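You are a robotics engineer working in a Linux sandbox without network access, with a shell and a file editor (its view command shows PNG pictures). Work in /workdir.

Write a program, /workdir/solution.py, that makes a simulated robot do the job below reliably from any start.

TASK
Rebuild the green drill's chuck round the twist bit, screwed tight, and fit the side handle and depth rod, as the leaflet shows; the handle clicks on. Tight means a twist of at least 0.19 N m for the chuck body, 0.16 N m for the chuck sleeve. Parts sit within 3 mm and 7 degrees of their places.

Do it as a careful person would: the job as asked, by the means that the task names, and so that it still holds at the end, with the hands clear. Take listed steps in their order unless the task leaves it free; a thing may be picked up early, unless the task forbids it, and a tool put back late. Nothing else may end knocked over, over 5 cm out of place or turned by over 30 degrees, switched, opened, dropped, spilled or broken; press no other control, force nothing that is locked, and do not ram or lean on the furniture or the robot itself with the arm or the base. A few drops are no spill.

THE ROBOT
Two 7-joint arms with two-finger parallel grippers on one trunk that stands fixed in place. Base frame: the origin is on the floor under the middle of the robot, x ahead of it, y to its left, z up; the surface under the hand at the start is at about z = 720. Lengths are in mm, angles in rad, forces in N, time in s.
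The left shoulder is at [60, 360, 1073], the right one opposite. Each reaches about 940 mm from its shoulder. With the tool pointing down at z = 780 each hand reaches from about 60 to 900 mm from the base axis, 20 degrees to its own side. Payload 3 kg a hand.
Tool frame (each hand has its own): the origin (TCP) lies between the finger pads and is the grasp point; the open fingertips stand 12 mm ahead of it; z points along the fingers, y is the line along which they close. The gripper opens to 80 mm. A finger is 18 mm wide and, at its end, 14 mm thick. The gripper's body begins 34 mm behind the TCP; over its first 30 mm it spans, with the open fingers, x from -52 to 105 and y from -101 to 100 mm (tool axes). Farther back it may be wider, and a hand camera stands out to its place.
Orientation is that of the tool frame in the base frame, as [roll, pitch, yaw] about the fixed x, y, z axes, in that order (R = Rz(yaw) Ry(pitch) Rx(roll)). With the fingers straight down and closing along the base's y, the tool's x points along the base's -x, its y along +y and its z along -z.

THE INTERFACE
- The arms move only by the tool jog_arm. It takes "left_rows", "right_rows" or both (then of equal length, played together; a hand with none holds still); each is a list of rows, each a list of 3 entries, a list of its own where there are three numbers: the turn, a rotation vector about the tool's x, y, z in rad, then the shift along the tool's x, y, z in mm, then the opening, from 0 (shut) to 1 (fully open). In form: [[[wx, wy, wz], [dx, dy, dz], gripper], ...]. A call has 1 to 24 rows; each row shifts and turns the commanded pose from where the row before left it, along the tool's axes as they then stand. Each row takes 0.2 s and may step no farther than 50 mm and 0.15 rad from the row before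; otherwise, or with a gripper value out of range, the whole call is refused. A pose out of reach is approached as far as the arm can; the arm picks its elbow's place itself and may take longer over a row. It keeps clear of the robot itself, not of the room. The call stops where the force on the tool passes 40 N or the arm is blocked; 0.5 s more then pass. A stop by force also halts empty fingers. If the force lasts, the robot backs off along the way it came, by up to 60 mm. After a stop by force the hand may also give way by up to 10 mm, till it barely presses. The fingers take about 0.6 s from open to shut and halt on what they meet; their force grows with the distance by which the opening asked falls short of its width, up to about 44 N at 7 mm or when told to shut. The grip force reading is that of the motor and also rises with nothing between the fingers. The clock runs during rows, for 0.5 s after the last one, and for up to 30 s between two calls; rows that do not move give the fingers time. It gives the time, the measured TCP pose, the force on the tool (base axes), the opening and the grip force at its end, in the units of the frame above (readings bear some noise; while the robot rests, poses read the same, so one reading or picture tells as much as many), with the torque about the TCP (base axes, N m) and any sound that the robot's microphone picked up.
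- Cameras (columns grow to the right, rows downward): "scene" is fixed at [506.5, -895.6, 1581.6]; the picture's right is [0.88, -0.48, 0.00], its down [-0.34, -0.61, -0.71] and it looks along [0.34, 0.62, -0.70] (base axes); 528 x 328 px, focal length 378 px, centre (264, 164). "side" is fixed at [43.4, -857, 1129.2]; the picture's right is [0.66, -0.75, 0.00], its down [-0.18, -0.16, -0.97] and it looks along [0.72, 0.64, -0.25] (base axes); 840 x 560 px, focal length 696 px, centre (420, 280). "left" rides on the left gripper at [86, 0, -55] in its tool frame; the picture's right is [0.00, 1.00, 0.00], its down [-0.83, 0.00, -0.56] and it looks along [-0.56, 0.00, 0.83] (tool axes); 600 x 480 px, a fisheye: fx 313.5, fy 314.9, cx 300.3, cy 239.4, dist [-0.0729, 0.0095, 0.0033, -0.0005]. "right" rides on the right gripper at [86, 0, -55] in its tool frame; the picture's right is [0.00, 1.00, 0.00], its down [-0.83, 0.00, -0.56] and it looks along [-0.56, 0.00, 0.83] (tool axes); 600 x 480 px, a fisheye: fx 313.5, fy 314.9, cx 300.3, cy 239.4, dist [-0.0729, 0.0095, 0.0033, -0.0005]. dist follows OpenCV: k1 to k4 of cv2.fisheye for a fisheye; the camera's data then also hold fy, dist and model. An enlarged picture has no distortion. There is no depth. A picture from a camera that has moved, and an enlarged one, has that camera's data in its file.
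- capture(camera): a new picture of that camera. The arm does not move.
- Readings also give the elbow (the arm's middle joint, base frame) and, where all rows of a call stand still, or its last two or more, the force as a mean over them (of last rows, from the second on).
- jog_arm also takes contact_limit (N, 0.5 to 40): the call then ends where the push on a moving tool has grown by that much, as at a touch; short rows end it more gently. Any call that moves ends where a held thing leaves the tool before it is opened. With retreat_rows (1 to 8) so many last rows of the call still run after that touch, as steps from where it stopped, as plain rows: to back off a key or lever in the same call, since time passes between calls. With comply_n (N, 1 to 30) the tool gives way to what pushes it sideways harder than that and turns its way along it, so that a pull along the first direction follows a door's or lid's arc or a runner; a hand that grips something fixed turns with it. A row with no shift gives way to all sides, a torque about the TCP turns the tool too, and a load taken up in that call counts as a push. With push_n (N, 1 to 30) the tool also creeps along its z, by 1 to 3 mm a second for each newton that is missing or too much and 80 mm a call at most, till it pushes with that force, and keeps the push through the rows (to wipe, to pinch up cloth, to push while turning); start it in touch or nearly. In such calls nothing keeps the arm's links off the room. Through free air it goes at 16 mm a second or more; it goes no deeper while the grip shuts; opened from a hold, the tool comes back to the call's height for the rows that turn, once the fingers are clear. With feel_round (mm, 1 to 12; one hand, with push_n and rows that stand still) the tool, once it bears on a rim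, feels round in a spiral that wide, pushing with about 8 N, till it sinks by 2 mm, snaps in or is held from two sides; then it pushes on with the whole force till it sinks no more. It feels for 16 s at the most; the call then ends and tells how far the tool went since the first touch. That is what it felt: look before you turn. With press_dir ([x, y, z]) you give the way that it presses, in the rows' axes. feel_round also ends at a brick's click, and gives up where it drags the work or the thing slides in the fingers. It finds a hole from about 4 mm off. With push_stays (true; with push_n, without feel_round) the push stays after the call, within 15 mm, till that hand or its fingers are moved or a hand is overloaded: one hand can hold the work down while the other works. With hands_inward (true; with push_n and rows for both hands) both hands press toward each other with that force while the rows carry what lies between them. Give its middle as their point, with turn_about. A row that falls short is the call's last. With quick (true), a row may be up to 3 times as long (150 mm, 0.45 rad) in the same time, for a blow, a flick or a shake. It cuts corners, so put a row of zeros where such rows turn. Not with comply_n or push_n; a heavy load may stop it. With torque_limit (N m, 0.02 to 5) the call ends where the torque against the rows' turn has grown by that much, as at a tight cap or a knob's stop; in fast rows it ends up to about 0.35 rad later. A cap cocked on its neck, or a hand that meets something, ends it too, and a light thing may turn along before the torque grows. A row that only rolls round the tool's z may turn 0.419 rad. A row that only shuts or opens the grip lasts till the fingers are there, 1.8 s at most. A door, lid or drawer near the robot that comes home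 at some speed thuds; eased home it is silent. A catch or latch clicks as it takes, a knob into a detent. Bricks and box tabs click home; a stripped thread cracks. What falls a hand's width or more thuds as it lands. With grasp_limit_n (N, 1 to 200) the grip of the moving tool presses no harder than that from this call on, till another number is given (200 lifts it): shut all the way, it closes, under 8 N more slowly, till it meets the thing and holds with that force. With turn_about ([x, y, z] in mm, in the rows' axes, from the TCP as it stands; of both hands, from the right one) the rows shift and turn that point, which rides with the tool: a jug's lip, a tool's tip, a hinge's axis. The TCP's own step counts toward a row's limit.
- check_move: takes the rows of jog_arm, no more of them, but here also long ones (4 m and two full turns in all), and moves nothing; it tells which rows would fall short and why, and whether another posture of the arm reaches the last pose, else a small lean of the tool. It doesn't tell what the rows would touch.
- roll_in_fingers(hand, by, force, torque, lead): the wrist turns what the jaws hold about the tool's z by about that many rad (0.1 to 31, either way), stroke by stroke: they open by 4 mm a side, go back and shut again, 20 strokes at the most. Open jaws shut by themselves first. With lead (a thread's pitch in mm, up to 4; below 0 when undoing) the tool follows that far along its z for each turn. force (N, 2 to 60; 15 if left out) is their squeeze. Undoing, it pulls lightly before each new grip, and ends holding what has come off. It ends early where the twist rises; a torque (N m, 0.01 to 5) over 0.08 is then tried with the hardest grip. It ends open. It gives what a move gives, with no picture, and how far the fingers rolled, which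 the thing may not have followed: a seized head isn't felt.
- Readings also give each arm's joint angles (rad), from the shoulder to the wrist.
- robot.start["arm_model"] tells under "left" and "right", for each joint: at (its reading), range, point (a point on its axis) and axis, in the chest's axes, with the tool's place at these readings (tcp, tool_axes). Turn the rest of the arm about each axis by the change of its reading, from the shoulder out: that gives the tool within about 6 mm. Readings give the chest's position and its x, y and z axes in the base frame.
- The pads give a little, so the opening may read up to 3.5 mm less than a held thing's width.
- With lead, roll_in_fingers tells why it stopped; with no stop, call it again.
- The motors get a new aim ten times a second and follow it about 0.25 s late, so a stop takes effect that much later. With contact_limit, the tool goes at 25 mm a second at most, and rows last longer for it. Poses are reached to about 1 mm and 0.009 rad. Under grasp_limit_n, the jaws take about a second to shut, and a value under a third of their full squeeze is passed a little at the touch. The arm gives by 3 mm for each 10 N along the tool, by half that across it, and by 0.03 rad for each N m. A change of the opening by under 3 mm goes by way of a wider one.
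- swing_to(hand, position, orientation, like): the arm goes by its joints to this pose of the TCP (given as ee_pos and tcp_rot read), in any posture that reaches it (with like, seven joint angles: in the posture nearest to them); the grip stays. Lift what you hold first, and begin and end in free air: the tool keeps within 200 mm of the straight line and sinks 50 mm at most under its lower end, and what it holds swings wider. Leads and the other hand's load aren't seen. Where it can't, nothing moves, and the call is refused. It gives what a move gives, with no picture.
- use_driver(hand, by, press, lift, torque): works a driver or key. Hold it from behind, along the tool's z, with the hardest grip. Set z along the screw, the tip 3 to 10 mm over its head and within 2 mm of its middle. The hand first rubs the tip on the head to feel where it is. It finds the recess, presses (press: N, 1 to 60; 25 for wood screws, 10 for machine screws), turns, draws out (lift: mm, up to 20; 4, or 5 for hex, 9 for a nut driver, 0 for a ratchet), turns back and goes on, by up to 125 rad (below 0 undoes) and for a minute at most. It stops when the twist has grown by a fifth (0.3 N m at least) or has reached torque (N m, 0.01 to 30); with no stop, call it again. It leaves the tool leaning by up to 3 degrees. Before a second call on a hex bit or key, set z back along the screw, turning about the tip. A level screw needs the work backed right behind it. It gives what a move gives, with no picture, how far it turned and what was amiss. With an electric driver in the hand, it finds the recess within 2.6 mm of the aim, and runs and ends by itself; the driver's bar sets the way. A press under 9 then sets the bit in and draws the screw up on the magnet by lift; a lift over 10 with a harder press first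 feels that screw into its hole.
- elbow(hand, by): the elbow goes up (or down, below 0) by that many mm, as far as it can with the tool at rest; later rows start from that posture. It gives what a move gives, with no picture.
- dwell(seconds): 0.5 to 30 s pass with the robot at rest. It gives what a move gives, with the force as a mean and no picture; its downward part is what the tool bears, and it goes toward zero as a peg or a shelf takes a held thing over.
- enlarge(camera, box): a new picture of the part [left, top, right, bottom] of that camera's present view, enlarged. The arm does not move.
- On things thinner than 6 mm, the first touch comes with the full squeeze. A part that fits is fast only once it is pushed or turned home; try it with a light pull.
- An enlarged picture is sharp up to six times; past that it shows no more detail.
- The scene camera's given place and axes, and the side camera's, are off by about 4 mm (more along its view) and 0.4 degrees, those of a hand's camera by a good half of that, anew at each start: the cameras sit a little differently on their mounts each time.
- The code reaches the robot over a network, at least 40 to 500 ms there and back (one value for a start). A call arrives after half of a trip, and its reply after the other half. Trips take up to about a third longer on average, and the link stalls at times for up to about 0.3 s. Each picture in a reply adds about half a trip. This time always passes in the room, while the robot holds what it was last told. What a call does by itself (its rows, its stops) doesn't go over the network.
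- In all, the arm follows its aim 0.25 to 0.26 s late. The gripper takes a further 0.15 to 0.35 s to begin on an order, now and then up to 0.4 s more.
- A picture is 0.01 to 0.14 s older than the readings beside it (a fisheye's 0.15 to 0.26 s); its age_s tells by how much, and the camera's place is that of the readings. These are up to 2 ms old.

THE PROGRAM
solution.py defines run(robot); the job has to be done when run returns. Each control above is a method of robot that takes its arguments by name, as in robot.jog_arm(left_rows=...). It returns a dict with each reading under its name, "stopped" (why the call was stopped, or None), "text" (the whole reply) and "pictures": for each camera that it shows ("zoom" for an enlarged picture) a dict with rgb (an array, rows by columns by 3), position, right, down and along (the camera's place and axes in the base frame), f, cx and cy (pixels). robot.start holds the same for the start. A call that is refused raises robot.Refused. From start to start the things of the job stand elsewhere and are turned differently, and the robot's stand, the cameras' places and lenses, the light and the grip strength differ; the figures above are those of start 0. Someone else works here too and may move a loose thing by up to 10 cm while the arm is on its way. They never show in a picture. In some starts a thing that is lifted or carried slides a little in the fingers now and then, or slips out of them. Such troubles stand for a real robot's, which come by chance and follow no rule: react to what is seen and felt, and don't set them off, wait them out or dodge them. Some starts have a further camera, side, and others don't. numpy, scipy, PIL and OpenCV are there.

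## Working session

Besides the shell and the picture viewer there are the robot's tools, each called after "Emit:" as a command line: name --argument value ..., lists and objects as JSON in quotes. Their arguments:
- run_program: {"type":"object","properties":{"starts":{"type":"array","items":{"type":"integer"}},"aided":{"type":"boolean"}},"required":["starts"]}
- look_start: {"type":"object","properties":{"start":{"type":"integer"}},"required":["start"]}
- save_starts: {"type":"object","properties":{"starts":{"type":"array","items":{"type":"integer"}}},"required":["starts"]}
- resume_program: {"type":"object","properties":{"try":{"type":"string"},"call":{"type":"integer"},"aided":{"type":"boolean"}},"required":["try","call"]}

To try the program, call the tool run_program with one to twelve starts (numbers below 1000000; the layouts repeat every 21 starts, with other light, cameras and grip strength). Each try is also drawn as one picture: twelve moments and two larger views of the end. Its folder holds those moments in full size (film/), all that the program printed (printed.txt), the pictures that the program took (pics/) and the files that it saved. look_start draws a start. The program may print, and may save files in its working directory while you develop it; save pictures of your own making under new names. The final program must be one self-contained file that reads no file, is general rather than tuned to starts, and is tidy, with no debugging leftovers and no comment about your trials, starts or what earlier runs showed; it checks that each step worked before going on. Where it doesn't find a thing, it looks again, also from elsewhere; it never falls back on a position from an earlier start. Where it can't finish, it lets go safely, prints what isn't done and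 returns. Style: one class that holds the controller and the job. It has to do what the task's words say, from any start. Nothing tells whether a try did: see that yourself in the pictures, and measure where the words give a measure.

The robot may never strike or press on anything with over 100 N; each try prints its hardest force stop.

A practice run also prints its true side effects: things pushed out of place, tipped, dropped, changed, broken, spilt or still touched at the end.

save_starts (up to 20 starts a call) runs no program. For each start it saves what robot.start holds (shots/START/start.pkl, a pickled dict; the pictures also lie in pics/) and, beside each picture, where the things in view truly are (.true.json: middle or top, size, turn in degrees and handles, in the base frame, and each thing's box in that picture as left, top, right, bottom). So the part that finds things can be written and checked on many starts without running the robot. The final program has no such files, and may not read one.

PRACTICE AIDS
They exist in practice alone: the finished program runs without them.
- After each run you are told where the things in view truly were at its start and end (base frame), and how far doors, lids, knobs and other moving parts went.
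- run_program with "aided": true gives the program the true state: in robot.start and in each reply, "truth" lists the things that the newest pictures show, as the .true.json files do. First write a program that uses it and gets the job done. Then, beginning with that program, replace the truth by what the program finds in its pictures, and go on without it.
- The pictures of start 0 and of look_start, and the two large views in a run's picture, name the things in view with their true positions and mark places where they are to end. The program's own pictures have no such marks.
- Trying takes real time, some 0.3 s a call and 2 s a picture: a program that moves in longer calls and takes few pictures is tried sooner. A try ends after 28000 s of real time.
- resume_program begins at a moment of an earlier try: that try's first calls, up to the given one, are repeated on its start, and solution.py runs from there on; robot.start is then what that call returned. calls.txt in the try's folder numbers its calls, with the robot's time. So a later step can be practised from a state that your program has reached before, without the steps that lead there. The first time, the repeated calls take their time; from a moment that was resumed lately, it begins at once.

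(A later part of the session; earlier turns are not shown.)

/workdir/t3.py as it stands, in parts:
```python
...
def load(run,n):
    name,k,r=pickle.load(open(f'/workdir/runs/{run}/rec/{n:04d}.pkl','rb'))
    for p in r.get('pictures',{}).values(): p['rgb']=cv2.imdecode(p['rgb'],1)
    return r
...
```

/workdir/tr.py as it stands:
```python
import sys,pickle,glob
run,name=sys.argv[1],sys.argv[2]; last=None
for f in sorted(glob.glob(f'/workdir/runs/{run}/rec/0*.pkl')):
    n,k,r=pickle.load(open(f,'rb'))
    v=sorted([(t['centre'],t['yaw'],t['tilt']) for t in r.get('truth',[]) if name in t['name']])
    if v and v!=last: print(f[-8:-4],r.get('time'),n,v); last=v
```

```bash
cd /workdir && for r in 012_start0 012_start21; do echo == $r; grep -E "^\[|fit .*_(in|left|right)|TRUE" runs/$r/printed.txt | cut -c1-150 | head -60; done | head -90
```

```text
== 012_start0
[-0.45 -0.   30.39] rv[179.97   0.13   0.  ]
  fit handle_in [644.29 -61.77 782.2 ] rv[  -1.     -0.41 -128.23] 0.23
[ 3.69  0.4  27.45] rv[179.89  -5.75  -1.37]
  fit handle_in [ 780.27 -132.39  966.91] rv[ -0.45  -0.29 -91.99] 0.33
[ 3.25  0.38 31.06] rv[-179.96    2.65    2.28]
   TRUE side handle [665.0, 33.0, 735.0] yaw -123.0 tilt 0 [720.0, 750.0]
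  fit body_in [ 783.23 -131.24  967.64] rv[-0.12 -0.32 45.97] 0.96
[-1.53  2.22 29.18] rv[ -70.04 -165.5    -0.72]
   TRUE chuck body [780.0, -130.0, 966.0] yaw 166.0 tilt 0 [949.0, 982.0]
   TRUE chuck body [780.0, -130.0, 961.0] yaw 172.0 tilt 0 [944.0, 977.0]
[-1.2   0.84 24.96] rv[-127.51  126.96   -0.1 ]
  fit jaw_left [621.2    3.47 737.36] rv[  2.43   2.23 -28.9 ] 0.76
[-0.97  0.04 23.33] rv[-125.42  127.65   -5.14]
   TRUE chuck jaw [621.0, 3.0, 754.0] yaw -30.0 tilt 4 [738.0, 770.0]
   TRUE chuck jaw [775.0, 131.0, 761.0] yaw -90.0 tilt 0 [745.0, 777.0]
   TRUE chuck jaw [775.0, 81.0, 761.0] yaw -90.0 tilt 0 [745.0, 777.0]
   TRUE chuck jaw [588.0, -31.0, 723.0] yaw -69.0 tilt 90 [720.0, 726.0]
   TRUE chuck jaw [775.0, 131.0, 761.0] yaw -90.0 tilt 0 [745.0, 777.0]
   TRUE chuck jaw [775.0, 81.0, 761.0] yaw -90.0 tilt 0 [745.0, 777.0]
[ 3.98 -0.04 30.38] rv[ -0.58 179.77  -0.05]
  fit jaw_right [ 789.14 -119.5  1009.1 ] rv[ 0.1   0.09 52.16] 0.02
[ 1.81  0.65 29.  ] rv[ -0.56 179.97  -0.05]
   TRUE chuck jaw [588.0, -31.0, 723.0] yaw -69.0 tilt 90 [720.0, 726.0]
   TRUE chuck jaw [775.0, 131.0, 761.0] yaw -90.0 tilt 0 [745.0, 777.0]
   TRUE chuck jaw [775.0, 81.0, 761.0] yaw -90.0 tilt 0 [745.0, 777.0]
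   TRUE chuck jaw [588.0, -31.0, 723.0] yaw -69.0 tilt 90 [720.0, 726.0]
   TRUE chuck jaw [775.0, 131.0, 761.0] yaw -90.0 tilt 0 [745.0, 777.0]
   TRUE chuck jaw [775.0, 81.0, 761.0] yaw -90.0 tilt 0 [745.0, 777.0]
[-1.22  0.07 29.12] rv[-126.66  127.69    0.02]
  fit jaw_left [620.31   0.35 736.62] rv[  1.16   0.83 -29.58] 0.75
[-0.69 -1.91 27.41] rv[-125.91  127.93   -2.37]
   TRUE chuck jaw [588.0, -31.0, 723.0] yaw -69.0 tilt 90 [720.0, 726.0]
   TRUE chuck jaw [619.0, -1.0, 754.0] yaw -30.0 tilt 3 [738.0, 770.0]
   TRUE chuck jaw [775.0, 81.0, 761.0] yaw -90.0 tilt 0 [745.0, 777.0]
   TRUE chuck jaw [588.0, -31.0, 723.0] yaw -69.0 tilt 90 [720.0, 726.0]
   TRUE chuck jaw [628.0, -6.0, 736.0] yaw -30.0 tilt 0 [720.0, 752.0]
   TRUE chuck jaw [775.0, 81.0, 761.0] yaw -90.0 tilt 0 [745.0, 777.0]
[ 3.57  0.59 30.07] rv[179.91  -0.27  -0.  ]
  fit jaw_right [ 770.21 -128.51 1008.09] rv[ -0.52  -0.38 172.14] 0.92
[ 4.36 -0.04 32.33] rv[-179.81   -0.06   -0.69]
   TRUE chuck jaw [588.0, -31.0, 723.0] yaw -69.0 tilt 90 [720.0, 726.0]
   TRUE chuck jaw [769.0, -128.0, 1026.0] yaw 172.0 tilt 0 [1009.0, 1042.0]
   TRUE chuck jaw [775.0, 81.0, 761.0] yaw -90.0 tilt 0 [745.0, 777.0]
   TRUE chuck jaw [588.0, -31.0, 723.0] yaw -69.0 tilt 90 [720.0, 726.0]
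   TRUE chuck jaw [771.0, -129.0, 978.0] yaw 172.0 tilt 0 [962.0, 994.0]
   TRUE chuck jaw [775.0, 81.0, 761.0] yaw -90.0 tilt 0 [745.0, 777.0]
[-1.29 -1.04 23.37] rv[-127.43  126.58   -0.1 ]
  fit jaw_left [620.74   2.2  736.38] rv[  1.76   1.45 -29.75] 0.83
[-0.95 -3.23 24.18] rv[-126.59  127.07   -3.83]
   TRUE chuck jaw [588.0, -31.0, 723.0] yaw -69.0 tilt 90 [720.0, 726.0]
   TRUE chuck jaw [771.0, -129.0, 978.0] yaw 172.0 tilt 0 [962.0, 994.0]
   TRUE chuck jaw [620.0, 0.0, 754.0] yaw -30.0 tilt 3 [738.0, 770.0]
   TRUE chuck jaw [588.0, -31.0, 723.0] yaw -69.0 tilt 90 [720.0, 726.0]
   TRUE chuck jaw [771.0, -129.0, 978.0] yaw 172.0 tilt 0 [962.0, 994.0]
   TRUE chuck jaw [617.0, 1.0, 754.0] yaw -30.0 tilt 0 [738.0, 770.0]
[ 3.18  0.94 30.17] rv[179.98   0.29   0.18]
  fit jaw_right [ 783.67 -141.14 1007.83] rv[  0.32   0.11 -67.85] 0.27
[ 3.16  0.1  32.19] rv[179.71   0.11   0.12]
   TRUE chuck jaw [588.0, -31.0, 723.0] yaw -69.0 tilt 90 [720.0, 726.0]
   TRUE chuck jaw [771.0, -129.0, 978.0] yaw 172.0 tilt 0 [962.0, 994.0]
== 012_start21
[ 0.48  0.46 15.89] rv[179.91  -0.4   -0.  ]
  fit handle_in [642.88 -68.51 777.91] rv[   0.1     0.08 -133.41] 0.8
[ 0.65 -0.16 16.39] rv[179.94  -0.69   0.34]
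  fit handle_in [ 778.88 -129.43  974.84] rv[  0.41  -0.12 -89.76] 0.82
[ 1.02  0.42 17.37] rv[179.92  -1.48   0.48]
   TRUE side handle [781.0, -85.0, 933.0] yaw -91.0 tilt 0 [918.0, 948.0]
  fit body_in [ 781.19 -128.39  969.17] rv[-0.25 -0.29 46.12] 0.98
[-0.38  1.31 28.84] rv[ -70.93 -165.32   -0.31]
   TRUE chuck body [780.0, -130.0, 966.0] yaw 166.0 tilt 0 [949.0, 982.0]
   TRUE chuck body [780.0, -130.0, 961.0] yaw 173.0 tilt 0 [944.0, 977.0]
[-0.92 -0.26 23.21] rv[ 126.8  -127.66    0.15]
  fit jaw_left [620.47   1.33 729.97] rv[  3.31  -0.78 -28.41] 0.84
[-0.06 -1.72 25.77] rv[ 123.17 -127.96    3.72]
   TRUE chuck jaw [619.0, 0.0, 747.0] yaw -29.0 tilt 2 [730.0, 763.0]
   TRUE chuck jaw [775.0, 131.0, 761.0] yaw -90.0 tilt 0 [745.0, 777.0]
   TRUE chuck jaw [775.0, 81.0, 761.0] yaw -90.0 tilt 0 [745.0, 777.0]
   TRUE chuck jaw [617.0, -2.0, 736.0] yaw -31.0 tilt 0 [720.0, 752.0]
   TRUE chuck jaw [775.0, 131.0, 761.0] yaw -90.0 tilt 0 [745.0, 777.0]
   TRUE chuck jaw [775.0, 81.0, 761.0] yaw -90.0 tilt 0 [745.0, 777.0]
[ 2.11 -0.02 24.85] rv[ -0.06 179.89   0.14]
  fit jaw_right [ 787.13 -121.16 1008.24] rv[ 1.15 -1.52 52.65] 0.91
[ 0.87 -0.   25.55] rv[   0.04 -178.08   -0.13]
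   TRUE chuck jaw [785.0, -124.0, 1026.0] yaw 53.0 tilt 0 [1010.0, 1042.0]
   TRUE chuck jaw [775.0, 131.0, 761.0] yaw -90.0 tilt 0 [745.0, 777.0]
   TRUE chuck jaw [775.0, 81.0, 761.0] yaw -90.0 tilt 0 [745.0, 777.0]
   TRUE chuck jaw [785.0, -123.0, 978.0] yaw 53.0 tilt 0 [962.0, 994.0]
   TRUE chuck jaw [775.0, 131.0, 761.0] yaw -90.0 tilt 0 [745.0, 777.0]
   TRUE chuck jaw [775.0, 81.0, 761.0] yaw -90.0 tilt 0 [745.0, 777.0]
```

```bash
cd /workdir && grep -n "fit jaw_left" runs/012_start0/printed.txt | head -3; n=$(grep -n "fit jaw_left" runs/012_start0/printed.txt | head -1 | cut -d: -f1); sed -n "$((n+5)),$((n+11))p" runs/012_start0/printed.txt | cut -c1-260; n=$(grep -n "fit jaw_left" runs/012_start0/printed.txt | sed -n 2p | cut -d: -f1); sed -n "$((n+5)),$((n+10))p" runs/012_start0/printed.txt | cut -c1-260; python tr.py 012_start0 "jaw" | head -8 | cut -c1-200;  python - <<'E'
import pickle,glob
for r in sorted(glob.glob('runs/013*')):
    for f in sorted(glob.glob(r+'/rec/0*.pkl')):
        t=[t for t in pickle.load(open(f,'rb'))[2].get('truth',[]) if 'leaf' in t['name']]
        if t: print(r,t[0]['centre'],t[0]['size'],t[0]['yaw']); break
E
```

```text
104:  fit jaw_left [621.2    3.47 737.36] rv[  2.43   2.23 -28.9 ] 0.76
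157:  fit jaw_left [620.31   0.35 736.62] rv[  1.16   0.83 -29.58] 0.75
212:  fit jaw_left [620.74   2.2  736.38] rv[  1.76   1.45 -29.75] 0.83
#109 t=230.5 jog_arm {left_rows: 4} p=[617.7, -1.9, 750.9] F=[0.5, 0.2, 1.6] M=[0.01, 0.01, 0.0] w=9.2 stops so far: 1, the hardest at 40 N | stopped in row 4 (left hand): the force on the tool passed its limit at 40 N (the readings are from after the stop); t
#110 t=231.8 jog_arm {left_rows: 16, contact_limit: 2} p=[617.6, -1.8, 750.9] F=[1.1, -0.4, 0.5] M=[0.01, 0.02, 0.01] w=9.2 stops so far: 1, the hardest at 40 N | stopped in row 2 (left hand): CONTACT
#111 t=233.9 jog_arm {left_rows: 5} p=[617.6, -1.9, 750.9] F=[-0.1, 0.2, -0.1] M=[0.01, 0.01, 0.01] w=28.1 stops so far: 1, the hardest at 40 N
#112 t=235.4 jog_arm {left_rows: 4} p=[619.6, -2.3, 791.5] F=[0.2, -0.2, 0.6] M=[-0.01, 0.04, 0.01] w=28.1 stops so far: 1, the hardest at 40 N
   TRUE chuck jaw [588.0, -31.0, 723.0] yaw -69.0 tilt 90 [720.0, 726.0]
   TRUE chuck jaw [775.0, 131.0, 761.0] yaw -90.0 tilt 0 [745.0, 777.0]
   TRUE chuck jaw [775.0, 81.0, 761.0] yaw -90.0 tilt 0 [745.0, 777.0]
#152 t=296.6 jog_arm {left_rows: 4} p=[619.6, -2.3, 753.7] F=[-0.3, 1.1, 11.6] M=[0.02, 0.0, -0.01] w=9.0 stops so far: 1, the hardest at 40 N
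#153 t=297.9 jog_arm {left_rows: 14, contact_limit: 2} p=[619.4, -2.0, 753.5] F=[-0.3, 0.3, 0.0] M=[0.01, -0.01, -0.04] w=8.9 stops so far: 1, the hardest at 40 N | stopped in row 3 (left hand): CONTACT
#154 t=299.8 jog_arm {left_rows: 5} p=[618.4, -1.2, 753.6] F=[0.0, 0.2, 0.0] M=[0.01, 0.01, -0.04] w=27.8 stops so far: 1, the hardest at 40 N
#155 t=301.3 jog_arm {left_rows: 4} p=[618.2, 1.2, 793.8] F=[0.4, -0.6, 0.1] M=[0.0, -0.01, -0.01] w=27.8 stops so far: 1, the hardest at 40 N
   TRUE chuck jaw [588.0, -31.0, 723.0] yaw -69.0 tilt 90 [720.0, 726.0]
   TRUE chuck jaw [628.0, -6.0, 736.0] yaw -30.0 tilt 0 [720.0, 752.0]
0001 1.9 jog_arm [([775.0, 81.0, 761.0], -90.0, 0), ([775.0, 131.0, 761.0], -90.0, 0), ([775.0, 181.0, 761.0], -90.0, 0)]
0103 221.3 jog_arm [([775.0, 81.0, 761.0], -90.0, 0), ([775.0, 131.0, 761.0], -90.0, 0), ([775.0, 182.0, 761.0], -90.0, 1)]
0104 223.0 jog_arm [([774.0, 181.0, 774.0], -90.0, 2), ([775.0, 81.0, 761.0], -90.0, 0), ([775.0, 131.0, 761.0], -90.0, 0)]
0105 226.8 jog_arm [([621.0, 3.0, 754.0], -30.0, 5), ([775.0, 81.0, 761.0], -90.0, 0), ([775.0, 131.0, 761.0], -90.0, 0)]
0106 228.0 dwell [([621.0, 3.0, 754.0], -30.0, 4), ([775.0, 81.0, 761.0], -90.0, 0), ([775.0, 131.0, 761.0], -90.0, 0)]
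0109 230.5 jog_arm [([617.0, -2.0, 754.0], -30.0, 21), ([775.0, 81.0, 761.0], -90.0, 0), ([775.0, 131.0, 761.0], -90.0, 0)]
0110 231.8 jog_arm [([617.0, -2.0, 754.0], -31.0, 21), ([775.0, 81.0, 761.0], -90.0, 0), ([775.0, 131.0, 761.0], -90.0, 0)]
0111 233.9 jog_arm [([588.0, -31.0, 723.0], -69.0, 90), ([775.0, 81.0, 761.0], -90.0, 0), ([775.0, 131.0, 761.0], -90.0, 0)]
runs/013_start34 [984.0, -306.0, 853.0] [420.0, 193.0, 265.0] -100.0
```

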